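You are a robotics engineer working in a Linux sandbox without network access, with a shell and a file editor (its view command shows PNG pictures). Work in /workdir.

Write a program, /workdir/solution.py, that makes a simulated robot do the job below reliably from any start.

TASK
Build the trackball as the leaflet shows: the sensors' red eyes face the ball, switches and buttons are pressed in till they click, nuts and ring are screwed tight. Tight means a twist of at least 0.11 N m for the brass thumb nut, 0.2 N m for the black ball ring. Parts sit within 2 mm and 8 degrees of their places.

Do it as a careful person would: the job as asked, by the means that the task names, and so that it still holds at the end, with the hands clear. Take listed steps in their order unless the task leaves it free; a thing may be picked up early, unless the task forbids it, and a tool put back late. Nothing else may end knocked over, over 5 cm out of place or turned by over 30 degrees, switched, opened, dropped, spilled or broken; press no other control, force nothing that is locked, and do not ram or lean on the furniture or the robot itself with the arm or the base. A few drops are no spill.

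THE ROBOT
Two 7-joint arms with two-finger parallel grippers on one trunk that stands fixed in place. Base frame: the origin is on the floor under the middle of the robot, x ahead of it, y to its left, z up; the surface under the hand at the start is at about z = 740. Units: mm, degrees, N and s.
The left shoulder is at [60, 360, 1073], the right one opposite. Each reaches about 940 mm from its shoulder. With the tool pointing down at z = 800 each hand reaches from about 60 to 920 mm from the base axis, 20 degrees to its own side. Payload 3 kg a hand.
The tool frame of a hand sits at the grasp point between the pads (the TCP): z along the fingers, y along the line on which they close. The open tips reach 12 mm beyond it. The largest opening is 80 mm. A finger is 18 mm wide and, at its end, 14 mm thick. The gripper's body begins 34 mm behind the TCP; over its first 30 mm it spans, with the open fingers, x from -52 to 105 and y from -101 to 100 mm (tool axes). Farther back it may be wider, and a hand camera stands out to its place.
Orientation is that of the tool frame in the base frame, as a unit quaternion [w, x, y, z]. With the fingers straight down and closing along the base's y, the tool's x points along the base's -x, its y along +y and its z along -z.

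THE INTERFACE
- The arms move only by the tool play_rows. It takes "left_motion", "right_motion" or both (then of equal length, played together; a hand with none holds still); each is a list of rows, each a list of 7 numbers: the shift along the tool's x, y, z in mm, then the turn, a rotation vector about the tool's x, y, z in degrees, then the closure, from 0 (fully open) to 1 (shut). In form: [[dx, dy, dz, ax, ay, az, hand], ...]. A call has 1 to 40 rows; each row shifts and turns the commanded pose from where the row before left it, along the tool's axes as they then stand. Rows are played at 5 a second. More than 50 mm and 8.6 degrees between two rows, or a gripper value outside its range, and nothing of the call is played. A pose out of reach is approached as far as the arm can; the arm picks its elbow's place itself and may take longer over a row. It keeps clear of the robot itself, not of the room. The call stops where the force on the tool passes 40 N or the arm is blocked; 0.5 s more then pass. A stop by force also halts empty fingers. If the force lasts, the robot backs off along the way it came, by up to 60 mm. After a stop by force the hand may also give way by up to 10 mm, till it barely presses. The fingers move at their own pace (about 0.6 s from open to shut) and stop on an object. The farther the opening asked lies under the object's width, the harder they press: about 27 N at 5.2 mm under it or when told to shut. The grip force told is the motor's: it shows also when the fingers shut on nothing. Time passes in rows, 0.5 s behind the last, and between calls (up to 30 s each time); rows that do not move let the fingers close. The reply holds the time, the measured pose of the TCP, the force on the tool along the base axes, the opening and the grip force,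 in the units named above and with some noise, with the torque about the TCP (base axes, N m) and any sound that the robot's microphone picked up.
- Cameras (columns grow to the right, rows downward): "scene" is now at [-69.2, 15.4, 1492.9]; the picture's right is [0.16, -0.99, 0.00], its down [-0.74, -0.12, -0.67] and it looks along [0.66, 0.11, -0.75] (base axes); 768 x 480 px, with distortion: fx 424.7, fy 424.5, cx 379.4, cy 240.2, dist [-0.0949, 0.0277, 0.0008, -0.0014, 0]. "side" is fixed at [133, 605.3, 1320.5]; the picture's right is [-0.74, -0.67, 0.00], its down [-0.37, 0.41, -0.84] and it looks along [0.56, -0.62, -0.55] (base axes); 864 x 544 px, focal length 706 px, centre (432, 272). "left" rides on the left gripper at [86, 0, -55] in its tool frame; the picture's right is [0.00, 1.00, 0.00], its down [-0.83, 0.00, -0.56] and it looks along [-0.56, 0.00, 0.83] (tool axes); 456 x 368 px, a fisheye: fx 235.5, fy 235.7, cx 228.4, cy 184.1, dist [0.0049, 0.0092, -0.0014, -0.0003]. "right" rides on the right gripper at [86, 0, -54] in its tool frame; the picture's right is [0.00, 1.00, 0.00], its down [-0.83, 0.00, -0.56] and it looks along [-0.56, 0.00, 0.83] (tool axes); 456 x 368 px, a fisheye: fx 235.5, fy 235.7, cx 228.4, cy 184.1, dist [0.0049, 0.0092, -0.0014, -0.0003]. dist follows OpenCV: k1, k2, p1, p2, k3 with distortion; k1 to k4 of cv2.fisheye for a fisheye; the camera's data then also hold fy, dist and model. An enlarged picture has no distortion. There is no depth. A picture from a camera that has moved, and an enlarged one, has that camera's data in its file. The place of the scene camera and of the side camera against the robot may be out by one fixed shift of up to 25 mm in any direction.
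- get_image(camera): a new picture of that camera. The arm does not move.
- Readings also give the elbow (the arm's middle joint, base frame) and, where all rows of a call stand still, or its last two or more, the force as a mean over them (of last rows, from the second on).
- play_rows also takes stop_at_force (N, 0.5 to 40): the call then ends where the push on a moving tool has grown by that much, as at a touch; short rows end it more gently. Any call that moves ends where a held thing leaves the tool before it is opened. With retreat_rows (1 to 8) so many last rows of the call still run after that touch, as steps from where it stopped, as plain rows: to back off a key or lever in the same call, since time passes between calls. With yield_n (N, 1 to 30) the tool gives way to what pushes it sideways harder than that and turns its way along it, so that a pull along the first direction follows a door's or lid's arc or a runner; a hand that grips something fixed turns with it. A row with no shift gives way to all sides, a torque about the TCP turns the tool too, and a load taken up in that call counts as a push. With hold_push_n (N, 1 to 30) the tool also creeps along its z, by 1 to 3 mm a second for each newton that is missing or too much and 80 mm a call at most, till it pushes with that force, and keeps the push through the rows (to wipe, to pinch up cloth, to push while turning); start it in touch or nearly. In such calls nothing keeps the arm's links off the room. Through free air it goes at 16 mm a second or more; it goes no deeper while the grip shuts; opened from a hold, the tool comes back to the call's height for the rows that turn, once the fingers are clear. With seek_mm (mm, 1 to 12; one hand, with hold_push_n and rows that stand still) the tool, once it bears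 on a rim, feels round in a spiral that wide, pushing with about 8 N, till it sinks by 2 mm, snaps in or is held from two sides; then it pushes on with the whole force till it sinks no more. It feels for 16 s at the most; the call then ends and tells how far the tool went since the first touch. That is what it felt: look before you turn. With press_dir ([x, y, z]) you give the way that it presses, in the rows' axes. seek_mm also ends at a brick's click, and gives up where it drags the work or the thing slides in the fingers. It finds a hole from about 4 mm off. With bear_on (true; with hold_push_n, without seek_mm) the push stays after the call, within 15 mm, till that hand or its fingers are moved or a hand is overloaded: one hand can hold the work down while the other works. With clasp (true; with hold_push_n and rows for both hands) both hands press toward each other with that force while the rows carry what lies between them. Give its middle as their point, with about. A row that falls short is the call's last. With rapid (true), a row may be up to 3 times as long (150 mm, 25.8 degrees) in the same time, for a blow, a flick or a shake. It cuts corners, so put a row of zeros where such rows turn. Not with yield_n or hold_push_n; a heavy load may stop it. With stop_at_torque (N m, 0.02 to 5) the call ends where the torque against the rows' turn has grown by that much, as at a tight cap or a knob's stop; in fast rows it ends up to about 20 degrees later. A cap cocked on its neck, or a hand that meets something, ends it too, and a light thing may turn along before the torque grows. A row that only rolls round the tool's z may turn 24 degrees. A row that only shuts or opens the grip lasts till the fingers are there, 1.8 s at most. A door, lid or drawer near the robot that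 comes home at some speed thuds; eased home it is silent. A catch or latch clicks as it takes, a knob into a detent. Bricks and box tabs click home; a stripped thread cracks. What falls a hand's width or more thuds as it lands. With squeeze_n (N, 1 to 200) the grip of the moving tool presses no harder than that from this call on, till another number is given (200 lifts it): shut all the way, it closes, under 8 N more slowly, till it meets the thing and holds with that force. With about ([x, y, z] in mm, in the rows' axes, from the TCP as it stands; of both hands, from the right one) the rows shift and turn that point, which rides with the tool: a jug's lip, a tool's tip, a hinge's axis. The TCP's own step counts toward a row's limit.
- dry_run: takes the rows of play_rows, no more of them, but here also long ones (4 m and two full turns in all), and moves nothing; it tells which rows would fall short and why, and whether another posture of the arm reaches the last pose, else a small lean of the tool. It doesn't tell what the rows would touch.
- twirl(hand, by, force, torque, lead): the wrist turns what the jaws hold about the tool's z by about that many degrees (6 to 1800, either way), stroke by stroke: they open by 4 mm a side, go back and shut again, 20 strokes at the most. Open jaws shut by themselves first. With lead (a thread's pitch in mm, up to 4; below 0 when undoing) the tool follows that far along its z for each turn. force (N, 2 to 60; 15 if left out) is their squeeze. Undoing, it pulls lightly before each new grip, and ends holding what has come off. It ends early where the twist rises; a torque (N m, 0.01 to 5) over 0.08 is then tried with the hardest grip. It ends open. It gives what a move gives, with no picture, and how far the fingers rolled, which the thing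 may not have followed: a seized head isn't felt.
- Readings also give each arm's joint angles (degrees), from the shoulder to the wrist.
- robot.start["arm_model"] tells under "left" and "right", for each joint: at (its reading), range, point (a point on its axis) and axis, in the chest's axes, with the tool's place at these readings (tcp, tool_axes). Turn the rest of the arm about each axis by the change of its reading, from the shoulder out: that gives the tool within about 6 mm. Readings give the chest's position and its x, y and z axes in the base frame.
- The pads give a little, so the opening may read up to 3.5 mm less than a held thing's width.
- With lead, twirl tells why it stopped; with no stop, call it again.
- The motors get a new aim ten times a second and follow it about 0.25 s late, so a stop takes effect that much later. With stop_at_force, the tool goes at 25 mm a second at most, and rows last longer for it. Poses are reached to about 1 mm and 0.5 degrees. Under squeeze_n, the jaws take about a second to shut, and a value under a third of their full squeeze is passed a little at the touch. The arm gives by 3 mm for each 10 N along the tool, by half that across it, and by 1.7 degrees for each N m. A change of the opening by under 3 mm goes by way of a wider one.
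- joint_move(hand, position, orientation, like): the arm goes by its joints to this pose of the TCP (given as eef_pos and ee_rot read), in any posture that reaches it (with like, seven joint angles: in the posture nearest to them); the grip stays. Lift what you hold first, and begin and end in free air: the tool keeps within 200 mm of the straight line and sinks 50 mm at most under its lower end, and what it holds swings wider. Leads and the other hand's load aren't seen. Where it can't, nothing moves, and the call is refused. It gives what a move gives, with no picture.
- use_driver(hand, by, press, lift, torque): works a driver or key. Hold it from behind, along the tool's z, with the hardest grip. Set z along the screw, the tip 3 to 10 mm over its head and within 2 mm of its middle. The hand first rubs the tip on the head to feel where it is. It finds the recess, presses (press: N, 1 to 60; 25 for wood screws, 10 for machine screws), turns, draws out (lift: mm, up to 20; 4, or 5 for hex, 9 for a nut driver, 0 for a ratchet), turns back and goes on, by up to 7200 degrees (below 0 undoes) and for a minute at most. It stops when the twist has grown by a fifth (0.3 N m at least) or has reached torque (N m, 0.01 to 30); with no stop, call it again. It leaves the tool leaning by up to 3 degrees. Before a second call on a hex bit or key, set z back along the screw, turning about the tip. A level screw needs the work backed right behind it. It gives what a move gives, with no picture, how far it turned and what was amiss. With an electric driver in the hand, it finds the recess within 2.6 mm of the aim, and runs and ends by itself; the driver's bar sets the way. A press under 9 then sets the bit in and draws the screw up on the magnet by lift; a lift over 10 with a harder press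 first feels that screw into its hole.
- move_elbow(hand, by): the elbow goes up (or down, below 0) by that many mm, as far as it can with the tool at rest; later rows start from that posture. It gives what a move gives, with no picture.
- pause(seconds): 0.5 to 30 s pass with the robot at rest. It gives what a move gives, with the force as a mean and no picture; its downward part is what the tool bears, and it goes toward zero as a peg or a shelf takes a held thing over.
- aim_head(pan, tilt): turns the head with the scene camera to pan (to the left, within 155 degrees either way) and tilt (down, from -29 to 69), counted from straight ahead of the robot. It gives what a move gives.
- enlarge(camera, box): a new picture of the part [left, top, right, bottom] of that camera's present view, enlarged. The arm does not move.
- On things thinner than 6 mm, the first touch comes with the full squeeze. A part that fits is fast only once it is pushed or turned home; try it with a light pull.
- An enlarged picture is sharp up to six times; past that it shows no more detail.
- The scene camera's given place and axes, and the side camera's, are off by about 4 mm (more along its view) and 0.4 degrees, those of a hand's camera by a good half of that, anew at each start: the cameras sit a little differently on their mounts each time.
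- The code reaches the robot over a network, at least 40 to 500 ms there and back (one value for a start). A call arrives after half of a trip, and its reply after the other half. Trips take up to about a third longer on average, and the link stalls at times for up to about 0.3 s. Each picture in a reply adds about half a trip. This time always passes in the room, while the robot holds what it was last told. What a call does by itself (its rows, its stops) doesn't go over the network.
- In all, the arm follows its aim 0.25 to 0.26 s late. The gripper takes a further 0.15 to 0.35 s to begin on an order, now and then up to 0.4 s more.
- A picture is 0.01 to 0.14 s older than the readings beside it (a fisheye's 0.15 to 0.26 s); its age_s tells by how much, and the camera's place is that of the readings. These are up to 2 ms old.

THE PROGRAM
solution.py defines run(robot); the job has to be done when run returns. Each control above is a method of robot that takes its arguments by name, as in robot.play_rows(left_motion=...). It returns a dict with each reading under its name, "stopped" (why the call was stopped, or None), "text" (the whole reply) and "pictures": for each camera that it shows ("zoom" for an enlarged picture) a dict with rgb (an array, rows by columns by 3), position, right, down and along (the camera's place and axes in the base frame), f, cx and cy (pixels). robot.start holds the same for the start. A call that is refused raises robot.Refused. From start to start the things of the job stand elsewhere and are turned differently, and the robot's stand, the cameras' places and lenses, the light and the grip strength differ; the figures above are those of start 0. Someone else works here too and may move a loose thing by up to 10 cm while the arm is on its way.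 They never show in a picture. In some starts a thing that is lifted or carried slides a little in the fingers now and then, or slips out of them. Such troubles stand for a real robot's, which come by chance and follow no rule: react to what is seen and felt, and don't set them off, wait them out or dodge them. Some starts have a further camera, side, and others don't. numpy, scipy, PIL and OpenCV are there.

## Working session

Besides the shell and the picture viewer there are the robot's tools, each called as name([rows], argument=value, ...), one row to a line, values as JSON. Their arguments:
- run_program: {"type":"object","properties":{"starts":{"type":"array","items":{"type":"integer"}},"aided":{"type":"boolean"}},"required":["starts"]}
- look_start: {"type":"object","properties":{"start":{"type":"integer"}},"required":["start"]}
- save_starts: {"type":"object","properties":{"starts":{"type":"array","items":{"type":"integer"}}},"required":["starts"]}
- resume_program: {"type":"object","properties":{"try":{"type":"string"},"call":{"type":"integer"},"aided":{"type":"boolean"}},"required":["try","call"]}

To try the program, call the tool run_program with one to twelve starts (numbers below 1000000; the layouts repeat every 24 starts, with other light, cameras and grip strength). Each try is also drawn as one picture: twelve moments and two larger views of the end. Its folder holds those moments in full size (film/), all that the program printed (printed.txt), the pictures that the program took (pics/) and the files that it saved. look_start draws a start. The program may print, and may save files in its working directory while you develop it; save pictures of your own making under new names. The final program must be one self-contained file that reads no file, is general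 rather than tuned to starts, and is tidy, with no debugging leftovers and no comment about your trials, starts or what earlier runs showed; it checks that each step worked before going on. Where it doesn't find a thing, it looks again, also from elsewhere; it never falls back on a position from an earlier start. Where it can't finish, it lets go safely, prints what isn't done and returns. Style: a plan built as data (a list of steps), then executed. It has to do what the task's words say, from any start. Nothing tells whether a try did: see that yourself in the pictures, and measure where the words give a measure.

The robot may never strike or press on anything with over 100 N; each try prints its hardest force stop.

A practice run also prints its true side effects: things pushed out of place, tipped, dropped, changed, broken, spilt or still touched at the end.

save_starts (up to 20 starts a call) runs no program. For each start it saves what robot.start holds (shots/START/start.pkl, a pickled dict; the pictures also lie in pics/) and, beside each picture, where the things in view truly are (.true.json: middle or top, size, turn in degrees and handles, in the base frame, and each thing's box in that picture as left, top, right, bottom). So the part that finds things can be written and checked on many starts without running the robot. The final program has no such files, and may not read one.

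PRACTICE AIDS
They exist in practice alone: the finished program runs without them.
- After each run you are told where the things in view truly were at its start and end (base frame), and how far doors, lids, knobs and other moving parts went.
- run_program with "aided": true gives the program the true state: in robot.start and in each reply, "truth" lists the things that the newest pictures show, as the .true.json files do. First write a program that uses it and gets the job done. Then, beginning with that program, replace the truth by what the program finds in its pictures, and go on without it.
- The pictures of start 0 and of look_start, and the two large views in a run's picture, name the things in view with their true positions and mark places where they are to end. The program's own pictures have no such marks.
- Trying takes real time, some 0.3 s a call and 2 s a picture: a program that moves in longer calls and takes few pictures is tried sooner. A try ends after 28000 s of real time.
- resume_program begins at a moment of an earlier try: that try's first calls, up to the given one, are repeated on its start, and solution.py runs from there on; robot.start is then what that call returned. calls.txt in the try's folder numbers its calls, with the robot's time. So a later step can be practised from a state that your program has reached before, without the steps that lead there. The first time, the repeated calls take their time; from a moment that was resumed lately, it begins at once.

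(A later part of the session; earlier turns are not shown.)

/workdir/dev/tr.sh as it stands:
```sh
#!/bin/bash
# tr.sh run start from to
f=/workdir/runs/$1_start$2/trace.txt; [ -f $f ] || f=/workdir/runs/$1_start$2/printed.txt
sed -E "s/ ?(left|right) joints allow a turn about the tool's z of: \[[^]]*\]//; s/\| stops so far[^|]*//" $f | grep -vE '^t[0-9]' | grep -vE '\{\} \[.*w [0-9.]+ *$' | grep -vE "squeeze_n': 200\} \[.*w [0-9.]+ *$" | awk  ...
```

run_program(starts=[86,89,96,97,98,99,100,101,102,103,104,105], aided=true)

```text
start 86: the program ran to its end; ended at 1580 s after 887 calls; force stops 0; side effects: none; picture: runs/030_start86/film.png
truly, at the start (base frame, mm): steel roller middle [618.0, 88.0, 759.0], turned -90.0 degrees; steel roller middle [666.0, 88.0, 759.0], turned -90.0 degrees; steel roller middle [714.0, 88.0, 759.0], turned -90.0 degrees; blue sensor middle [587.0, 81.0, 757.0], turned -5.0 degrees; blue sensor middle [680.0, 211.0, 757.0], turned -60.0 degrees; grey scroll wheel middle [782.0, 88.0, 763.0], turned -90.0 degrees; trackball cover middle [603.0, -197.0, 762.0], turned 111.0 degrees; yellow ball middle [829.0, -13.0, 769.0], turned -140.0 degrees; teal click switch middle [494.0, 216.0, 749.0], turned -58.0 degrees; teal click switch middle [758.0, 125.0, 755.0], turned 6.0 degrees; brass thumb nut middle [833.0, 77.0, 756.0], turned -25.0 degrees; brass thumb nut middle [692.0, 131.0, 756.0], turned 125.0 degrees; brass thumb nut middle [828.0, -167.0, 756.0], turned -19.0 degrees; black ball ring middle [821.0, -257.0, 752.0], turned -109.0 degrees; red button middle [480.0, -41.0, 749.0], turned -121.0 degrees; red button middle [584.0, 314.0, 749.0], turned -3.0 degrees
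truly, at the end (base frame, mm): steel roller middle [700.0, -48.0, 769.0], turned -30.0 degrees; steel roller middle [701.0, -12.0, 769.0], turned -150.0 degrees; steel roller middle [732.0, -30.0, 769.0], turned -90.0 degrees; blue sensor middle [730.0, 2.0, 769.0], turned -30.0 degrees; blue sensor middle [729.0, -62.0, 769.0], turned -150.0 degrees; grey scroll wheel middle [651.0, -30.0, 776.0], turned -90.0 degrees; trackball cover middle [686.0, -30.0, 774.0], turned -90.0 degrees; yellow ball middle [711.0, -30.0, 786.0], turned 114.0 degrees; teal click switch middle [651.0, -60.0, 768.0], turned -91.0 degrees; teal click switch middle [651.0, 0.0, 768.0], turned -91.0 degrees; brass thumb nut middle [751.0, 8.0, 794.0], turned 142.0 degrees; brass thumb nut middle [618.0, -30.0, 794.0], turned 72.0 degrees; brass thumb nut middle [751.0, -68.0, 794.0], turned 156.0 degrees; black ball ring middle [712.0, -31.0, 790.0], turned -166.0 degrees; red button middle [652.0, 0.0, 786.0], turned -126.0 degrees; red button middle [652.0, -60.0, 786.0], turned -92.0 degrees
t439 cover: injected drop
t1156 ball: injected drop
t1183 ball: a ball is not where it was seen
t1209 ball: a ball is not where it was seen
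t1240 ball: no loose ball is to be seen
t1278 ball: no loose ball is to be seen
t1333 ball: the ball is no longer where it was
t1464 button 1: the button is no longer where it was
t1580 The trackball is built.

start 89: the program ran to its end; ended at 1826 s after 973 calls; force stops 0; side effects: none; picture: runs/030_start89/film.png
truly, at the start (base frame, mm): steel roller middle [568.0, 88.0, 759.0], turned -90.0 degrees; steel roller middle [616.0, 88.0, 759.0], turned -90.0 degrees; steel roller middle [664.0, 88.0, 759.0], turned -90.0 degrees; blue sensor middle [687.0, 206.0, 757.0], turned -136.0 degrees; blue sensor middle [781.0, -138.0, 757.0], turned 103.0 degrees; grey scroll wheel middle [732.0, 88.0, 763.0], turned -90.0 degrees; trackball cover middle [618.0, -180.0, 762.0], turned -90.0 degrees; yellow ball middle [534.0, 172.0, 769.0], turned 43.0 degrees; teal click switch middle [512.0, -169.0, 752.0], turned -142.0 degrees; teal click switch middle [801.0, 6.0, 755.0], turned 87.0 degrees; brass thumb nut middle [775.0, 85.0, 756.0], turned 78.0 degrees; brass thumb nut middle [488.0, -84.0, 749.0], turned -18.0 degrees; brass thumb nut middle [661.0, -281.0, 756.0], turned -96.0 degrees; black ball ring middle [746.0, -259.0, 752.0], turned -5.0 degrees; red button middle [464.0, -51.0, 749.0], turned 65.0 degrees; red button middle [470.0, 292.0, 749.0], turned 154.0 degrees
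truly, at the end (base frame, mm): steel roller middle [647.0, -47.0, 769.0], turned 150.0 degrees; steel roller middle [647.0, -11.0, 769.0], turned -150.0 degrees; steel roller middle [679.0, -29.0, 769.0], turned -90.0 degrees; blue sensor middle [676.0, 3.0, 769.0], turned -30.0 degrees; blue sensor middle [676.0, -61.0, 769.0], turned -150.0 degrees; grey scroll wheel middle [597.0, -29.0, 776.0], turned -90.0 degrees; trackball cover middle [631.0, -29.0, 774.0], turned -90.0 degrees; yellow ball middle [658.0, -29.0, 786.0], turned 36.0 degrees; teal click switch middle [598.0, 1.0, 768.0], turned -90.0 degrees; teal click switch middle [598.0, -59.0, 768.0], turned 90.0 degrees; brass thumb nut middle [698.0, 9.0, 794.0], turned 142.0 degrees; brass thumb nut middle [565.0, -29.0, 794.0], turned 31.0 degrees; brass thumb nut middle [698.0, -67.0, 794.0], turned 19.0 degrees; black ball ring middle [657.0, -29.0, 790.0], turned -54.0 degrees; red button middle [598.0, 2.0, 786.0], turned 129.0 degrees; red button middle [597.0, -58.0, 786.0], turned 126.0 degrees
t97 roller 2: injected drop
t201 roller 3: injected drop
t490 scroll wheel: injected drop
t737 cover: injected drop
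t1207 thumb nut 3: the nut is no longer where it was
t1427 ball: injected drop
t1526 ball ring: injected drop
t1668 button 1: injected drop
t1825 The trackball is built.

start 96: the program ran to its end; ended at 1391 s after 793 calls; force stops 0; side effects: none; picture: runs/030_start96/film.png
truly, at the start (base frame, mm): steel roller middle [568.0, 138.0, 759.0], turned -90.0 degrees; steel roller middle [616.0, 138.0, 759.0], turned -90.0 degrees; steel roller middle [664.0, 138.0, 759.0], turned -90.0 degrees; blue sensor middle [745.0, -107.0, 757.0], turned -140.0 degrees; blue sensor middle [644.0, -209.0, 757.0], turned 175.0 degrees; grey scroll wheel middle [732.0, 138.0, 763.0], turned -90.0 degrees; trackball cover middle [603.0, -110.0, 762.0], turned 89.0 degrees; yellow ball middle [791.0, 195.0, 769.0], turned -137.0 degrees; teal click switch middle [495.0, 189.0, 749.0], turned -169.0 degrees; teal click switch middle [704.0, 339.0, 749.0], turned 129.0 degrees; brass thumb nut middle [566.0, 180.0, 756.0], turned 80.0 degrees; brass thumb nut middle [593.0, -210.0, 756.0], turned -56.0 degrees; brass thumb nut middle [741.0, -11.0, 756.0], turned 1.0 degrees; black ball ring middle [760.0, -166.0, 752.0], turned -90.0 degrees; red button middle [397.0, 170.0, 749.0], turned -17.0 degrees; red button middle [498.0, 286.0, 749.0], turned -108.0 degrees
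truly, at the end (base frame, mm): steel roller middle [648.0, 4.0, 769.0], turned 150.0 degrees; steel roller middle [648.0, 40.0, 769.0], turned -150.0 degrees; steel roller middle [679.0, 21.0, 769.0], turned -90.0 degrees; blue sensor middle [677.0, 53.0, 769.0], turned -30.0 degrees; blue sensor middle [677.0, -10.0, 769.0], turned -150.0 degrees; grey scroll wheel middle [599.0, 22.0, 776.0], turned -90.0 degrees; trackball cover middle [632.0, 22.0, 774.0], turned -90.0 degrees; yellow ball middle [658.0, 22.0, 786.0], turned -125.0 degrees; teal click switch middle [598.0, 52.0, 768.0], turned 89.0 degrees; teal click switch middle [598.0, -8.0, 768.0], turned 89.0 degrees; brass thumb nut middle [565.0, 22.0, 794.0], turned 179.0 degrees; brass thumb nut middle [698.0, -16.0, 794.0], turned -151.0 degrees; brass thumb nut middle [698.0, 60.0, 794.0], turned 85.0 degrees; black ball ring middle [658.0, 22.0, 790.0], turned -115.0 degrees; red button middle [598.0, 52.0, 786.0], turned 36.0 degrees; red button middle [598.0, -8.0, 786.0], turned -95.0 degrees
t115 roller 3: injected drop
t286 scroll wheel: injected drop
t383 switch 1: injected drop
t1020 ball: injected drop
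t1222 button 2: injected drop
t1283 button 2: the left hand was stopped: stopped in row 13 (left hand): the held thing left the tool; the commanded pose is now the measured one
t1391 The trackball is built.

start 97: the program ran to its end; ended at 1348 s after 776 calls; force stops 0; side effects: none; picture: runs/030_start97/film.png
truly, at the start (base frame, mm): steel roller middle [568.0, 138.0, 759.0], turned -90.0 degrees; steel roller middle [616.0, 138.0, 759.0], turned -90.0 degrees; steel roller middle [664.0, 138.0, 759.0], turned -90.0 degrees; blue sensor middle [493.0, 69.0, 750.0], turned 81.0 degrees; blue sensor middle [779.0, 61.0, 757.0], turned 30.0 degrees; grey scroll wheel middle [732.0, 138.0, 763.0], turned -90.0 degrees; trackball cover middle [518.0, -115.0, 761.0], turned -105.0 degrees; yellow ball middle [776.0, 258.0, 769.0], turned 177.0 degrees; teal click switch middle [697.0, 320.0, 749.0], turned 110.0 degrees; teal click switch middle [664.0, 262.0, 755.0], turned -68.0 degrees; brass thumb nut middle [775.0, 173.0, 756.0], turned -154.0 degrees; brass thumb nut middle [730.0, 178.0, 756.0], turned -88.0 degrees; brass thumb nut middle [610.0, -216.0, 756.0], turned 129.0 degrees; black ball ring middle [680.0, -190.0, 752.0], turned -87.0 degrees; red button middle [495.0, 362.0, 749.0], turned -139.0 degrees; red button middle [508.0, 22.0, 754.0], turned 42.0 degrees
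truly, at the end (base frame, mm): steel roller middle [648.0, 3.0, 769.0], turned -28.0 degrees; steel roller middle [647.0, 39.0, 769.0], turned 32.0 degrees; steel roller middle [679.0, 22.0, 769.0], turned -88.0 degrees; blue sensor middle [678.0, -10.0, 769.0], turned -148.0 degrees; blue sensor middle [675.0, 54.0, 769.0], turned -28.0 degrees; grey scroll wheel middle [598.0, 19.0, 776.0], turned -88.0 degrees; trackball cover middle [632.0, 20.0, 774.0], turned -88.0 degrees; yellow ball middle [658.0, 21.0, 786.0], turned 149.0 degrees; teal click switch middle [599.0, -11.0, 768.0], turned 92.0 degrees; teal click switch middle [597.0, 49.0, 768.0], turned 92.0 degrees; brass thumb nut middle [697.0, 61.0, 794.0], turned -88.0 degrees; brass thumb nut middle [565.0, 18.0, 794.0], turned -15.0 degrees; brass thumb nut middle [699.0, -15.0, 794.0], turned -25.0 degrees; black ball ring middle [658.0, 21.0, 790.0], turned -7.0 degrees; red button middle [599.0, -11.0, 786.0], turned 126.0 degrees; red button middle [597.0, 49.0, 786.0], turned 13.0 degrees
t184 sensor 2: injected drop
t398 switch 1: injected drop
t567 cover: injected drop
t1348 The trackball is built.

start 98: the program ran to its end; ended at 1757 s after 846 calls; force stops 0; side effects: none; picture: runs/030_start98/film.png
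truly, at the start (base frame, mm): steel roller middle [568.0, 138.0, 759.0], turned -90.0 degrees; steel roller middle [616.0, 138.0, 759.0], turned -90.0 degrees; steel roller middle [664.0, 138.0, 759.0], turned -90.0 degrees; blue sensor middle [634.0, -71.0, 757.0], turned -127.0 degrees; blue sensor middle [617.0, -170.0, 757.0], turned -15.0 degrees; grey scroll wheel middle [732.0, 138.0, 763.0], turned -90.0 degrees; trackball cover middle [524.0, -144.0, 762.0], turned -180.0 degrees; yellow ball middle [702.0, 278.0, 769.0], turned 68.0 degrees; teal click switch middle [762.0, 184.0, 755.0], turned -64.0 degrees; teal click switch middle [662.0, 188.0, 755.0], turned 93.0 degrees; brass thumb nut middle [785.0, -165.0, 756.0], turned 31.0 degrees; brass thumb nut middle [743.0, -223.0, 756.0], turned 102.0 degrees; brass thumb nut middle [490.0, -9.0, 749.0], turned 79.0 degrees; black ball ring middle [717.0, -109.0, 752.0], turned -48.0 degrees; red button middle [576.0, 328.0, 749.0], turned 27.0 degrees; red button middle [758.0, 18.0, 756.0], turned -42.0 degrees
truly, at the end (base frame, mm): steel roller middle [648.0, 4.0, 769.0], turned -30.0 degrees; steel roller middle [648.0, 40.0, 769.0], turned -150.0 degrees; steel roller middle [680.0, 22.0, 769.0], turned -90.0 degrees; blue sensor middle [677.0, 54.0, 769.0], turned -30.0 degrees; blue sensor middle [677.0, -10.0, 769.0], turned -150.0 degrees; grey scroll wheel middle [599.0, 22.0, 776.0], turned -91.0 degrees; trackball cover middle [632.0, 22.0, 774.0], turned -90.0 degrees; yellow ball middle [659.0, 22.0, 786.0], turned 65.0 degrees; teal click switch middle [599.0, -8.0, 768.0], turned 89.0 degrees; teal click switch middle [599.0, 52.0, 768.0], turned 89.0 degrees; brass thumb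 nut middle [699.0, 60.0, 794.0], turned -153.0 degrees; brass thumb nut middle [699.0, -16.0, 794.0], turned -156.0 degrees; brass thumb nut middle [566.0, 22.0, 794.0], turned 156.0 degrees; black ball ring middle [658.0, 22.0, 790.0], turned -10.0 degrees; red button middle [598.0, -8.0, 786.0], turned 11.0 degrees; red button middle [598.0, 52.0, 786.0], turned 6.0 degrees
t146 roller 3: injected drop
t498 switch 2: injected drop
t1437 ball: injected drop
t1694 button 2: injected drop
t1757 The trackball is built.

start 99: the program ran to its end; ended at 1874 s after 1033 calls; force stops 0; side effects: none; picture: runs/030_start99/film.png
truly, at the start (base frame, mm): steel roller middle [568.0, 38.0, 759.0], turned -90.0 degrees; steel roller middle [616.0, 38.0, 759.0], turned -90.0 degrees; steel roller middle [664.0, 38.0, 759.0], turned -90.0 degrees; blue sensor middle [500.0, 23.0, 749.0], turned 2.0 degrees; blue sensor middle [695.0, 62.0, 757.0], turned 70.0 degrees; grey scroll wheel middle [732.0, 38.0, 763.0], turned -90.0 degrees; trackball cover middle [618.0, -230.0, 762.0], turned -90.0 degrees; yellow ball middle [497.0, 140.0, 762.0], turned -113.0 degrees; teal click switch middle [477.0, 29.0, 749.0], turned -73.0 degrees; teal click switch middle [731.0, 90.0, 755.0], turned 47.0 degrees; brass thumb nut middle [799.0, -53.0, 756.0], turned 38.0 degrees; brass thumb nut middle [608.0, -328.0, 756.0], turned 140.0 degrees; brass thumb nut middle [799.0, -119.0, 756.0], turned -92.0 degrees; black ball ring middle [768.0, -293.0, 752.0], turned -124.0 degrees; red button middle [538.0, 217.0, 749.0], turned 138.0 degrees; red button middle [635.0, 255.0, 749.0], turned -53.0 degrees
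truly, at the end (base frame, mm): steel roller middle [654.0, -93.0, 769.0], turned 145.0 degrees; steel roller middle [657.0, -56.0, 769.0], turned 25.0 degrees; steel roller middle [687.0, -77.0, 769.0], turned -95.0 degrees; blue sensor middle [682.0, -109.0, 769.0], turned -154.0 degrees; blue sensor middle [687.0, -45.0, 769.0], turned -35.0 degrees; grey scroll wheel middle [606.0, -71.0, 776.0], turned -95.0 degrees; trackball cover middle [641.0, -73.0, 774.0], turned -95.0 degrees; yellow ball middle [666.0, -75.0, 786.0], turned -132.0 degrees; teal click switch middle [609.0, -41.0, 768.0], turned -95.0 degrees; teal click switch middle [604.0, -100.0, 768.0], turned -95.0 degrees; brass thumb nut middle [573.0, -68.0, 794.0], turned 99.0 degrees; brass thumb nut middle [703.0, -116.0, 794.0], turned 33.0 degrees; brass thumb nut middle [709.0, -41.0, 794.0], turned 115.0 degrees; black ball ring middle [667.0, -75.0, 790.0], turned -147.0 degrees; red button middle [609.0, -40.0, 786.0], turned 121.0 degrees; red button middle [604.0, -100.0, 786.0], turned -100.0 degrees
t66 roller 1: injected drop
t179 roller 3: injected drop
t479 scroll wheel: injected drop
t551 scroll wheel: no loose wheel is to be seen
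t738 cover: injected drop
t875 thumb nut 1: injected drop
t1171 thumb nut 2: injected drop
t1643 ball ring: the chassis is not where it was
t1795 button 2: injected drop
t1874 The trackball is built.

start 100: the program ran to its end; ended at 1475 s after 747 calls; force stops 0; side effects: none; picture: runs/030_start100/film.png
truly, at the start (base frame, mm): steel roller middle [568.0, 138.0, 759.0], turned -90.0 degrees; steel roller middle [616.0, 138.0, 759.0], turned -90.0 degrees; steel roller middle [664.0, 138.0, 759.0], turned -90.0 degrees; blue sensor middle [497.0, 141.0, 750.0], turned 6.0 degrees; blue sensor middle [724.0, -96.0, 757.0], turned -88.0 degrees; grey scroll wheel middle [732.0, 138.0, 763.0], turned -90.0 degrees; trackball cover middle [529.0, -142.0, 762.0], turned -29.0 degrees; yellow ball middle [491.0, 270.0, 762.0], turned -131.0 degrees; teal click switch middle [674.0, 180.0, 755.0], turned -143.0 degrees; teal click switch middle [701.0, 356.0, 749.0], turned 149.0 degrees; brass thumb nut middle [694.0, -201.0, 756.0], turned -12.0 degrees; brass thumb nut middle [783.0, 25.0, 756.0], turned 162.0 degrees; brass thumb nut middle [644.0, -87.0, 756.0], turned 38.0 degrees; black ball ring middle [774.0, -201.0, 752.0], turned -80.0 degrees; red button middle [511.0, 71.0, 752.0], turned 109.0 degrees; red button middle [783.0, 231.0, 756.0], turned -138.0 degrees
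truly, at the end (base frame, mm): steel roller middle [652.0, 2.0, 769.0], turned -30.0 degrees; steel roller middle [651.0, 39.0, 769.0], turned 30.0 degrees; steel roller middle [683.0, 21.0, 769.0], turned -90.0 degrees; blue sensor middle [680.0, -12.0, 769.0], turned -150.0 degrees; blue sensor middle [680.0, 53.0, 769.0], turned -30.0 degrees; grey scroll wheel middle [602.0, 20.0, 776.0], turned -90.0 degrees; trackball cover middle [636.0, 21.0, 774.0], turned -90.0 degrees; yellow ball middle [662.0, 20.0, 786.0], turned -146.0 degrees; teal click switch middle [602.0, 50.0, 768.0], turned -90.0 degrees; teal click switch middle [602.0, -10.0, 768.0], turned 90.0 degrees; brass thumb nut middle [702.0, -17.0, 794.0], turned -112.0 degrees; brass thumb nut middle [702.0, 59.0, 794.0], turned 90.0 degrees; brass thumb nut middle [569.0, 20.0, 794.0], turned 159.0 degrees; black ball ring middle [662.0, 21.0, 790.0], turned -110.0 degrees; red button middle [602.0, 51.0, 786.0], turned 81.0 degrees; red button middle [602.0, -9.0, 786.0], turned 161.0 degrees
t131 roller 3: injected drop
t549 cover: injected drop
t1256 ball ring: injected drop
t1475 The trackball is built.

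start 101: the program ran to its end; ended at 2387 s after 1134 calls; force stops 0; side effects: none; picture: runs/030_start101/film.png
truly, at the start (base frame, mm): steel roller middle [568.0, 38.0, 759.0], turned -90.0 degrees; steel roller middle [616.0, 38.0, 759.0], turned -90.0 degrees; steel roller middle [664.0, 38.0, 759.0], turned -90.0 degrees; blue sensor middle [806.0, -150.0, 757.0], turned -68.0 degrees; blue sensor middle [804.0, -47.0, 757.0], turned 153.0 degrees; grey scroll wheel middle [732.0, 38.0, 763.0], turned -90.0 degrees; trackball cover middle [528.0, -266.0, 762.0], turned 113.0 degrees; yellow ball middle [506.0, 210.0, 762.0], turned 85.0 degrees; teal click switch middle [450.0, 93.0, 749.0], turned -65.0 degrees; teal click switch middle [659.0, 233.0, 749.0], turned -139.0 degrees; brass thumb nut middle [740.0, -120.0, 756.0], turned 2.0 degrees; brass thumb nut middle [735.0, -152.0, 756.0], turned -84.0 degrees; brass thumb nut middle [766.0, -20.0, 756.0], turned -177.0 degrees; black ball ring middle [747.0, -253.0, 752.0], turned -90.0 degrees; red button middle [660.0, 125.0, 758.0], turned -90.0 degrees; red button middle [653.0, 181.0, 758.0], turned 49.0 degrees
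truly, at the end (base frame, mm): steel roller middle [646.0, -93.0, 769.0], turned -33.0 degrees; steel roller middle [649.0, -56.0, 769.0], turned 27.0 degrees; steel roller middle [679.0, -76.0, 769.0], turned -93.0 degrees; blue sensor middle [675.0, -108.0, 769.0], turned -154.0 degrees; blue sensor middle [679.0, -44.0, 769.0], turned -33.0 degrees; grey scroll wheel middle [598.0, -71.0, 776.0], turned -93.0 degrees; trackball cover middle [632.0, -74.0, 774.0], turned -93.0 degrees; yellow ball middle [658.0, -75.0, 786.0], turned 65.0 degrees; teal click switch middle [600.0, -42.0, 768.0], turned -93.0 degrees; teal click switch middle [597.0, -102.0, 768.0], turned -93.0 degrees; brass thumb nut middle [565.0, -70.0, 794.0], turned 55.0 degrees; brass thumb nut middle [696.0, -116.0, 794.0], turned -64.0 degrees; brass thumb nut middle [700.0, -40.0, 794.0], turned 22.0 degrees; black ball ring middle [658.0, -75.0, 790.0], turned 172.0 degrees; red button middle [600.0, -42.0, 787.0], turned -106.0 degrees; red button middle [597.0, -102.0, 786.0], turned -24.0 degrees
t405 switch 1: injected drop
t1062 ball: injected drop
t1162 ball ring: injected drop
t1264 ball ring: a ring is not where it was seen
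t1366 ball ring: a ring is not where it was seen
t1482 ball ring: a ring is not where it was seen
t1594 ball ring: a ring is not where it was seen
t1696 ball ring: a ring is not where it was seen
t1792 ball ring: a ring is not where it was seen
t2315 button 2: injected drop
t2387 The trackball is built.

start 102: the program ran to its end; ended at 1493 s after 857 calls; force stops 0; side effects: none; picture: runs/030_start102/film.png
truly, at the start (base frame, mm): steel roller middle [568.0, 38.0, 759.0], turned -90.0 degrees; steel roller middle [616.0, 38.0, 759.0], turned -90.0 degrees; steel roller middle [664.0, 38.0, 759.0], turned -90.0 degrees; blue sensor middle [749.0, 173.0, 757.0], turned -22.0 degrees; blue sensor middle [525.0, 25.0, 757.0], turned -113.0 degrees; grey scroll wheel middle [732.0, 38.0, 763.0], turned -90.0 degrees; trackball cover middle [591.0, -212.0, 762.0], turned 87.0 degrees; yellow ball middle [550.0, 115.0, 769.0], turned -62.0 degrees; teal click switch middle [548.0, 176.0, 755.0], turned -107.0 degrees; teal click switch middle [748.0, -8.0, 755.0], turned -165.0 degrees; brass thumb nut middle [799.0, 85.0, 756.0], turned 21.0 degrees; brass thumb nut middle [805.0, -95.0, 756.0], turned 93.0 degrees; brass thumb nut middle [497.0, -91.0, 749.0], turned 141.0 degrees; black ball ring middle [765.0, -295.0, 752.0], turned 164.0 degrees; red button middle [788.0, 131.0, 756.0], turned 14.0 degrees; red button middle [700.0, 219.0, 749.0], turned -91.0 degrees
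truly, at the end (base frame, mm): steel roller middle [649.0, -97.0, 769.0], turned -30.0 degrees; steel roller middle [649.0, -60.0, 769.0], turned 30.0 degrees; steel roller middle [681.0, -78.0, 769.0], turned 90.0 degrees; blue sensor middle [678.0, -110.0, 769.0], turned -150.0 degrees; blue sensor middle [678.0, -46.0, 769.0], turned -30.0 degrees; grey scroll wheel middle [600.0, -79.0, 776.0], turned -90.0 degrees; trackball cover middle [634.0, -79.0, 774.0], turned -90.0 degrees; yellow ball middle [660.0, -79.0, 786.0], turned -77.0 degrees; teal click switch middle [600.0, -109.0, 768.0], turned 90.0 degrees; teal click switch middle [599.0, -49.0, 768.0], turned -90.0 degrees; brass thumb nut middle [700.0, -117.0, 794.0], turned 130.0 degrees; brass thumb nut middle [699.0, -41.0, 794.0], turned -143.0 degrees; brass thumb nut middle [567.0, -79.0, 794.0], turned -89.0 degrees; black ball ring middle [660.0, -79.0, 790.0], turned 139.0 degrees; red button middle [600.0, -49.0, 786.0], turned -18.0 degrees; red button middle [600.0, -109.0, 786.0], turned -111.0 degrees
t47 roller 1: injected drop
t279 sensor 2: the left hand was stopped: stopped in row 10 (left hand): the held thing left the tool; the commanded pose is now the measured one
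t366 sensor 2: the left hand was stopped: stopped in row 10 (left hand): the held thing left the tool; the commanded pose is now the measured one
t580 cover: injected drop
t1387 button 1: injected drop
t1493 The trackball is built.

start 103: the program ran to its end; ended at 1622 s after 910 calls; force stops 0; side effects: none; picture: runs/030_start103/film.png
truly, at the start (base frame, mm): steel roller middle [568.0, 238.0, 759.0], turned -90.0 degrees; steel roller middle [616.0, 238.0, 759.0], turned -90.0 degrees; steel roller middle [664.0, 238.0, 759.0], turned -90.0 degrees; blue sensor middle [744.0, -135.0, 757.0], turned 177.0 degrees; blue sensor middle [650.0, 198.0, 757.0], turned 81.0 degrees; grey scroll wheel middle [732.0, 238.0, 763.0], turned -90.0 degrees; trackball cover middle [568.0, -7.0, 762.0], turned 87.0 degrees; yellow ball middle [501.0, 423.0, 762.0], turned -48.0 degrees; teal click switch middle [751.0, 163.0, 755.0], turned -45.0 degrees; teal click switch middle [500.0, 156.0, 749.0], turned 142.0 degrees; brass thumb nut middle [728.0, 42.0, 756.0], turned 131.0 degrees; brass thumb nut middle [738.0, 80.0, 756.0], turned -126.0 degrees; brass thumb nut middle [656.0, -121.0, 756.0], turned -124.0 degrees; black ball ring middle [760.0, -66.0, 752.0], turned -90.0 degrees; red button middle [505.0, 297.0, 749.0], turned 59.0 degrees; red button middle [502.0, 218.0, 754.0], turned 88.0 degrees
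truly, at the end (base frame, mm): steel roller middle [652.0, 136.0, 769.0], turned 29.0 degrees; steel roller middle [683.0, 117.0, 769.0], turned -91.0 degrees; steel roller middle [651.0, 100.0, 769.0], turned 149.0 degrees; blue sensor middle [680.0, 86.0, 769.0], turned -151.0 degrees; blue sensor middle [681.0, 150.0, 769.0], turned -31.0 degrees; grey scroll wheel middle [602.0, 119.0, 776.0], turned -91.0 degrees; trackball cover middle [636.0, 118.0, 774.0], turned -91.0 degrees; yellow ball middle [662.0, 118.0, 786.0], turned -78.0 degrees; teal click switch middle [601.0, 89.0, 768.0], turned -91.0 degrees; teal click switch middle [602.0, 149.0, 768.0], turned 89.0 degrees; brass thumb nut middle [703.0, 155.0, 794.0], turned -142.0 degrees; brass thumb nut middle [569.0, 119.0, 794.0], turned 78.0 degrees; brass thumb nut middle [701.0, 79.0, 794.0], turned 109.0 degrees; black ball ring middle [662.0, 117.0, 790.0], turned -169.0 degrees; red button middle [602.0, 149.0, 786.0], turned 48.0 degrees; red button middle [601.0, 89.0, 786.0], turned 27.0 degrees
t49 roller 1: injected drop
t181 roller 2: injected drop
t365 roller 3: injected drop
t507 sensor 2: injected drop
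t949 thumb nut 2: injected drop
t979 thumb nut 2: a nut is not where it was seen
t1622 The trackball is built.

start 104: the program ran to its end; ended at 2274 s after 1234 calls; force stops 0; side effects: none; picture: runs/030_start104/film.png
truly, at the start (base frame, mm): steel roller middle [568.0, 38.0, 759.0], turned -90.0 degrees; steel roller middle [616.0, 38.0, 759.0], turned -90.0 degrees; steel roller middle [664.0, 38.0, 759.0], turned -90.0 degrees; blue sensor middle [502.0, -131.0, 744.0], turned 62.0 degrees; blue sensor middle [707.0, -180.0, 757.0], turned 68.0 degrees; grey scroll wheel middle [732.0, 38.0, 763.0], turned -90.0 degrees; trackball cover middle [545.0, -231.0, 762.0], turned 84.0 degrees; yellow ball middle [660.0, 198.0, 773.0], turned -95.0 degrees; teal click switch middle [530.0, -98.0, 755.0], turned -45.0 degrees; teal click switch middle [470.0, -24.0, 749.0], turned -119.0 degrees; brass thumb nut middle [737.0, -117.0, 756.0], turned 76.0 degrees; brass thumb nut middle [764.0, -190.0, 756.0], turned -90.0 degrees; brass thumb nut middle [777.0, -102.0, 756.0], turned -4.0 degrees; black ball ring middle [760.0, -266.0, 752.0], turned -90.0 degrees; red button middle [511.0, 176.0, 752.0], turned 176.0 degrees; red button middle [745.0, 176.0, 756.0], turned -179.0 degrees
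truly, at the end (base frame, mm): steel roller middle [652.0, -58.0, 769.0], turned -148.0 degrees; steel roller middle [685.0, -75.0, 769.0], turned -88.0 degrees; steel roller middle [654.0, -94.0, 769.0], turned 152.0 degrees; blue sensor middle [683.0, -107.0, 769.0], turned -148.0 degrees; blue sensor middle [681.0, -43.0, 769.0], turned -28.0 degrees; grey scroll wheel middle [604.0, -78.0, 776.0], turned -89.0 degrees; trackball cover middle [637.0, -76.0, 774.0], turned -88.0 degrees; yellow ball middle [664.0, -76.0, 786.0], turned -101.0 degrees; teal click switch middle [603.0, -48.0, 768.0], turned 91.0 degrees; teal click switch middle [605.0, -108.0, 768.0], turned -88.0 degrees; brass thumb nut middle [571.0, -79.0, 794.0], turned -69.0 degrees; brass thumb nut middle [702.0, -37.0, 794.0], turned 68.0 degrees; brass thumb nut middle [705.0, -112.0, 794.0], turned 32.0 degrees; black ball ring middle [663.0, -75.0, 790.0], turned -45.0 degrees; red button middle [602.0, -47.0, 786.0], turned -168.0 degrees; red button middle [604.0, -107.0, 786.0], turned 150.0 degrees
t51 roller 1: injected drop
t224 roller 3: injected drop
t540 scroll wheel: injected drop
t731 switch 1: injected drop
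t780 switch 1: the hand met something 4 mm above the switch
t1047 cover: injected drop
t1340 thumb nut 2: injected drop
t1593 thumb nut 3: injected drop
t1801 ball: injected drop
t1897 ball ring: injected drop
t1984 ball ring: no loose ring is to be seen
t2049 ball ring: the right hand was stopped: stopped in row 14 (right hand): the force on the tool changed by as much as was asked; the commanded pose now lies on the row's line, as far along as the tool got
t2058 ball ring: the right hand was stopped: stopped in row 11 (right hand): the force on the tool changed by as much as was asked; the commanded pose now lies on the row's line, as far along as the tool got
t2274 The trackball is built.

start 105: the program ran to its end; ended at 1821 s after 855 calls; force stops 0; side effects: none; picture: runs/030_start105/film.png
truly, at the start (base frame, mm): steel roller middle [618.0, 238.0, 759.0], turned -90.0 degrees; steel roller middle [666.0, 238.0, 759.0], turned -90.0 degrees; steel roller middle [714.0, 238.0, 759.0], turned -90.0 degrees; blue sensor middle [585.0, 274.0, 757.0], turned -126.0 degrees; blue sensor middle [784.0, 18.0, 757.0], turned -57.0 degrees; grey scroll wheel middle [782.0, 238.0, 763.0], turned -90.0 degrees; trackball cover middle [668.0, -30.0, 762.0], turned -90.0 degrees; yellow ball middle [649.0, 366.0, 769.0], turned -37.0 degrees; teal click switch middle [434.0, 311.0, 749.0], turned -93.0 degrees; teal click switch middle [750.0, 473.0, 749.0], turned 20.0 degrees; brass thumb nut middle [609.0, -114.0, 756.0], turned 38.0 degrees; brass thumb nut middle [688.0, -116.0, 756.0], turned -111.0 degrees; brass thumb nut middle [834.0, 99.0, 756.0], turned -63.0 degrees; black ball ring middle [800.0, -76.0, 752.0], turned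 -122.0 degrees; red button middle [809.0, 381.0, 757.0], turned -135.0 degrees; red button middle [555.0, 118.0, 753.0], turned 85.0 degrees
truly, at the end (base frame, mm): steel roller middle [698.0, 101.0, 769.0], turned 150.0 degrees; steel roller middle [697.0, 137.0, 769.0], turned -150.0 degrees; steel roller middle [729.0, 120.0, 769.0], turned 90.0 degrees; blue sensor middle [726.0, 151.0, 769.0], turned -29.0 degrees; blue sensor middle [726.0, 87.0, 769.0], turned -150.0 degrees; grey scroll wheel middle [648.0, 118.0, 776.0], turned -90.0 degrees; trackball cover middle [682.0, 119.0, 774.0], turned -89.0 degrees; yellow ball middle [708.0, 119.0, 786.0], turned -57.0 degrees; teal click switch middle [648.0, 149.0, 768.0], turned -90.0 degrees; teal click switch middle [648.0, 89.0, 768.0], turned -90.0 degrees; brass thumb nut middle [748.0, 81.0, 794.0], turned -138.0 degrees; brass thumb nut middle [748.0, 157.0, 794.0], turned 66.0 degrees; brass thumb nut middle [615.0, 118.0, 794.0], turned 115.0 degrees; black ball ring middle [708.0, 119.0, 790.0], turned -126.0 degrees; red button middle [648.0, 89.0, 786.0], turned -148.0 degrees; red button middle [647.0, 149.0, 786.0], turned 127.0 degrees
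t488 cover: injected drop
t1285 ball: injected drop
t1583 button 1: injected drop
t1689 button 1: a button is not where it was seen
t1821 The trackball is built.
```

```bash
cd /workdir/dev; grep -E "ring|stock|DROP" /workdir/runs/030_start101/trace.txt | sed -n '/DROP ring/,$p' | cut -c1-190 | head -70; echo; ./tr.sh 030 101 1060 1140 200
```

```text
[634 t1162] DROP ring speed 40 row 28 at [ 674.76 -111.75  829.23]
[635 t1162] !! ball ring: injected drop
[635 t1162] == recover ball ring
[647 t1177] stock True [631.6  -76.99 759.4    0.     0.     0.32] [('ring', 694, -178, 0.68), ('button', 655, 184, 0.86), ('button', 663, 127, 0.75)]
[647 t1177] seen ring [695.0, -176.0, 752.0] tilt 180
[647 t1177] == fit ball ring
[652 t1194]   recognise ring 2 q0.79 [ 695.2  -176.64  751.41] tilt 180
[674 t1264]   recognise ring 2 q0.15 [ 444.37 -138.83  750.19] tilt 73
[674 t1264] !! ball ring: a ring is not where it was seen
[674 t1264] == recover ball ring
[684 t1273] stock True [631.49 -76.93 759.4    0.     0.     0.34] [('ring', 433, -163, 0.86), ('button', 654, 182, 0.79), ('button', 657, 126, 0.74)]
[684 t1273] seen ring [434.0, -163.0, 745.0] tilt 180
[684 t1273] == fit ball ring
[691 t1291]   recognise ring 2 q0.70 [ 433.44 -163.    744.58] tilt 180
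[694 t1297]   recognise ring 3 q0.70 [ 433.76 -162.89  744.8 ] tilt 180
[715 t1366]   recognise ring 2 q0.21 [392.91 -61.44 760.28] tilt 61
[715 t1366] !! ball ring: a ring is not where it was seen
[715 t1366] == recover ball ring
[726 t1377] stock True [630.96 -76.6  759.41   0.     0.     0.08] [('ring', 669, -102, 0.55), ('button', 660, 128, 0.73), ('button', 660, 179, 0.65)]
[726 t1377] MISS ring [377.0, -45.0, 745.0] tilt 180
[726 t1377] == fit ball ring
[732 t1395]   recognise ring 2 q0.24 [ 680.44 -114.09  782.83] tilt 132
[736 t1405]   recognise ring 2 q0.75 [376.36 -44.46 744.57] tilt 180
[738 t1410]   recognise ring 3 q0.71 [376.48 -44.62 744.54] tilt 180
[759 t1482]   recognise ring 2 q0.19 [392.96  -4.77 762.79] tilt 76
[759 t1482] !! ball ring: a ring is not where it was seen
[759 t1482] == recover ball ring
[769 t1492] stock True [631.76 -76.9  759.4    0.     0.     0.4 ] [('ring', 379, 7, 0.76), ('button', 655, 185, 0.86), ('button', 664, 127, 0.74)]
[769 t1492] seen ring [379.0, 9.0, 745.0] tilt 180
[769 t1492] == fit ball ring
[775 t1511]   recognise ring 2 q0.75 [379.13   8.69 744.44] tilt 180
[777 t1516]   recognise ring 3 q0.77 [379.03   8.61 744.49] tilt 180
[800 t1594]   recognise ring 2 q0.24 [394.45  63.96 763.92] tilt 96
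[800 t1594] !! ball ring: a ring is not where it was seen
[800 t1594] == recover ball ring
[810 t1603] stock True [631.86 -76.57 759.4    0.     0.     0.29] [('ring', 388, 45, 0.75), ('button', 654, 183, 0.79), ('button', 657, 127, 0.74)]
[810 t1603] seen ring [389.0, 45.0, 745.0] tilt 180
[810 t1603] == fit ball ring
[815 t1620]   recognise ring 2 q0.78 [388.39  45.46 744.04] tilt 180
[817 t1625]   recognise ring 3 q0.77 [388.41  45.43 744.3 ] tilt 180
[838 t1696]   recognise ring 2 q0.26 [393.62  71.84 765.61] tilt 74
[838 t1696] !! ball ring: a ring is not where it was seen
[838 t1696] == recover ball ring
[848 t1706] stock True [631.65 -76.77 759.4    0.     0.     0.32] [('ring', 388, 57, 0.52), ('button', 660, 129, 0.72), ('button', 659, 180, 0.66)]
[848 t1706] seen ring [387.0, 56.0, 745.0] tilt 180
[848 t1706] == fit ball ring
[855 t1726]   recognise ring 2 q0.79 [386.67  56.7  744.24] tilt 180
[875 t1792]   recognise ring 2 q0.20 [401.79   7.95 765.11] tilt 72
[875 t1792] !! ball ring: a ring is not where it was seen
[875 t1792] == recover ball ring
[885 t1802] stock True [631.52 -76.45 759.41  -0.     0.     0.34] [('ring', 414, 18, 0.77), ('button', 655, 183, 0.87), ('button', 664, 126, 0.73)]
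[885 t1802] seen ring [415.0, 20.0, 745.0] tilt 180
[885 t1802] == fit ball ring
[891 t1821]   recognise ring 2 q0.77 [414.9   19.75 744.15] tilt 180
[893 t1826]   recognise ring 3 q0.77 [414.81  19.54 744.34] tilt 180
[915 t1899]   recognise ring 2 q0.55 [552.82  94.55 775.8 ] tilt 93
[917 t1905]   recognise ring 3 q0.59 [553.43  96.1  776.57] tilt 88
[936 t1972]   recognise ring 2 q0.62 [553.81  96.51 776.57] tilt 92
[938 t1977]   recognise ring 3 q0.59 [554.27  97.56 776.77] tilt 88
[958 t2043]   recognise ring 2 q0.65 [557.52  94.93 776.39] tilt 91
[960 t2047]   recognise ring 3 q0.62 [557.16  94.45 776.22] tilt 94
[980 t2108]   recognise ring 2 q0.57 [553.23  96.64 776.01] tilt 94
[982 t2112]   recognise ring 3 q0.64 [553.85  97.82 776.61] tilt 92
[1004 t2156]   recognise ring 2 q0.85 [555.16  94.36 752.11] tilt 0
[1046 t2245]   sits ball ring True q0.82 133 [ 0.12  0.3   0.6  -0.22 -0.12  0.  ]
[1088 t2315] DROP button speed 16 row 12 at [621.04  17.76 822.81]
[1100 t2325] stock True [632.46 -73.05 759.4    0.    -0.    -2.96] [('button', 620, 20, 0.78)]
[1133 t2381]   sits ball ring True q0.90 97 [ 0.15 -0.26  0.18 -0.03  0.07  0.  ]

[1061 t2270]   load True q0.77 [-0.47 -0.06 11.31] w 26.6 tilt 0.5
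[1062 t2270]   chassis q0.78 257 [631.92 -73.32 759.35   0.03   0.02  -3.31]
[1062 t2270]   goal [599.91 -41.44 798.  ] tilt 2.7 off [-0.41 -1.46 44.5 ]
[1064 t2274]      l {'stop_at_force': 6} [600.0, -41.6, 808.3] F [0.3, 0.5, 0.4] Tz 0.02 w 26.6 
[1065 t2274]   load True q0.81 [-0.37 -0.05 11.28] w 26.6 tilt 0.1
[1066 t2274]   chassis q0.69 237 [632.27 -73.55 759.32   0.02   0.01  -3.2 ]
[1066 t2274]   goal [600.22 -41.79 797.92] tilt 2.6 off [-0.22  0.19 10.38]
[1067 t2277]      l {'stop_at_force': 5} [600.5, -42.1, 798.1] F [0.4, 1.0, 1.9] Tz 0.02 w 26.6 
[1068 t2279]      l {'stop_at_force': 12} [600.5, -42.1, 797.5] F [0.3, -2.6, 0.3] Tz -0.05 w 26.6 heard: snap | stopped in row 5 (left hand): the force 
[1069 t2280]      l {'squeeze_n': 200} [600.3, -40.5, 797.7] F [-0.8, 0.5, 2.2] Tz 0.05 w 34.4 heard: pop
[1071 t2282]   chassis q0.75 394 [632.17 -73.13 759.42   0.07  -0.01  -3.07]
[1071 t2282]   sits button 1 True q0.97 119 [-0.03 -0.68 -0.16 -0.16  0.03 -0.  ]
[1071 t2282] == fit button 2
[1076 t2293]   recognise button 2 q0.97 [653.42 181.03 755.45] tilt 0
[1077 t2293]   grasp left c1 [653.5  181.03 766.95] tilt0 wind122 w28 op44 direct True
[1079 t2300]      l {'stop_at_force': 6} [652.9, 181.8, 799.2] F [0.2, 0.1, 0.5] Tz -0.02 w 43.3 
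[1081 t2301]      l {'stop_at_force': 6} [654.7, 181.4, 784.4] F [0.0, 0.0, -0.5] Tz -0.01 w 43.3 
[1082 t2304]      l {'stop_at_force': 6} [653.4, 180.9, 766.7] F [0.8, -0.5, -0.9] Tz -0.03 w 43.3 
[1085 t2307]   load True q0.80 [-0.72 -0.12 10.82] w 26.6 tilt 1.2
[1088 t2315] DROP button speed 16 row 12 at [621.04  17.76 822.81]
[1088 t2315] !! button 2: injected drop
[1088 t2315] == recover button 2
[1100 t2325] stock True [632.46 -73.05 759.4    0.    -0.    -2.96] [('button', 620, 20, 0.78)]
[1100 t2325] seen button [620.0, 21.0, 766.0] tilt 0
[1100 t2325] == fit button 2
[1105 t2341]   recognise button 2 q0.97 [619.38  21.32 765.61] tilt 0
[1106 t2341]   grasp left c1 [619.44  21.37 777.11] tilt0 wind-4 w28 op44 direct True
[1108 t2347]      l {'stop_at_force': 6} [619.6, 20.8, 808.7] F [-0.6, 1.2, -0.1] Tz -0.03 w 43.6 
[1110 t2349]      l {'stop_at_force': 6} [619.7, 21.9, 795.3] F [-1.0, -0.3, -0.2] Tz -0.01 w 43.6 
[1111 t2351]      l {'stop_at_force': 6} [619.5, 22.7, 777.7] F [0.5, -1.5, -0.4] Tz -0.01 w 43.6 
[1112 t2352]      l {'stop_at_force': 4} [619.1, 21.6, 776.6] F [0.1, 0.5, -0.2] Tz 0.01 w 43.6 
[1115 t2356]   load True q0.81 [-0.56 -0.06 10.48] w 26.8 tilt 2.0
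[1117 t2358]   load True q0.83 [-0.46 -0.09 10.36] w 26.8 tilt 0.4
[1118 t2358]   chassis q0.88 308 [632.32 -73.2  759.23   0.08  -0.02  -2.84]
[1118 t2358]   goal [ 596.98 -101.4   796.84] tilt 1.9 off [ 1.32  2.5  43.56]
[1120 t2363]      l {'stop_at_force': 6} [597.0, -102.2, 807.7] F [-0.6, 1.2, 0.8] Tz -0.01 w 26.8 
[1121 t2363]   load True q0.83 [-0.55 -0.11 10.39] w 26.8 tilt 0.3
[1122 t2363]   chassis q0.81 254 [632.21 -73.37 759.38   0.04  -0.04  -2.95]
[1122 t2363]   goal [ 596.82 -101.44  797.04] tilt 2.1 off [ 0.18 -0.76 10.66]
[1123 t2366]      l {'stop_at_force': 5} [597.1, -101.5, 797.4] F [0.3, -1.1, -0.4] Tz 0.01 w 26.8 stopped in row 7 (left hand): the force 
[1124 t2368]      l {'stop_at_force': 12} [597.1, -101.8, 797.5] F [0.2, 1.0, 0.6] Tz 0.0 w 26.8 stopped in row 5 (left hand): the force 
[1129 t2376]      l {'stop_at_force': 10} [598.9, -101.5, 807.6] F [0.7, -0.8, -0.4] Tz 0.0 w 0.0 heard: snap | stopped in row 10 (left hand): the force 
[1131 t2378]   chassis q0.88 368 [632.24 -73.1  759.32   0.04   0.01  -2.98]
[1131 t2378]   sits button 2 True q0.96 107 [-0.03 -0.19 -0.77 -0.08  0.17 -0.  ]
[1131 t2378] == inspect look over the trackball
[1133 t2381]   chassis q0.89 513 [632.27 -73.11 759.39   0.04   0.    -3.14]
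[1133 t2381]   sits cover True q0.97 233 [ 0.03  0.29 -0.17 -0.32  0.04  0.24]
[1133 t2381]   sits thumb nut 1 True q0.82 29 [-0.18 -0.26 -0.18 -0.3   0.11  0.  ]
[1133 t2381]   sits thumb nut 2 True q0.74 27 [ 0.07 -0.5  -0.1  -0.66  0.01  0.  ]
[1133 t2381]   sits thumb nut 3 True q0.87 27 [-0.2  -0.45 -0.07 -0.24  0.15  0.  ]
[1133 t2381]   sits ball True q0.78 28 [-0.5  -0.25  0.19 -0.    0.    0.  ]
[1133 t2381]   sits ball ring True q0.90 97 [ 0.15 -0.26  0.18 -0.03  0.07  0.  ]
[1133 t2381]   sits button 1 True q0.96 88 [-0.24 -0.52 -0.4   0.27 -0.13  0.  ]
[1133 t2381]   sits button 2 True q0.85 61 [ 0.12 -0.31 -0.79  0.45  0.15  0.  ]
[1134 t2387] !! The trackball is built.
```

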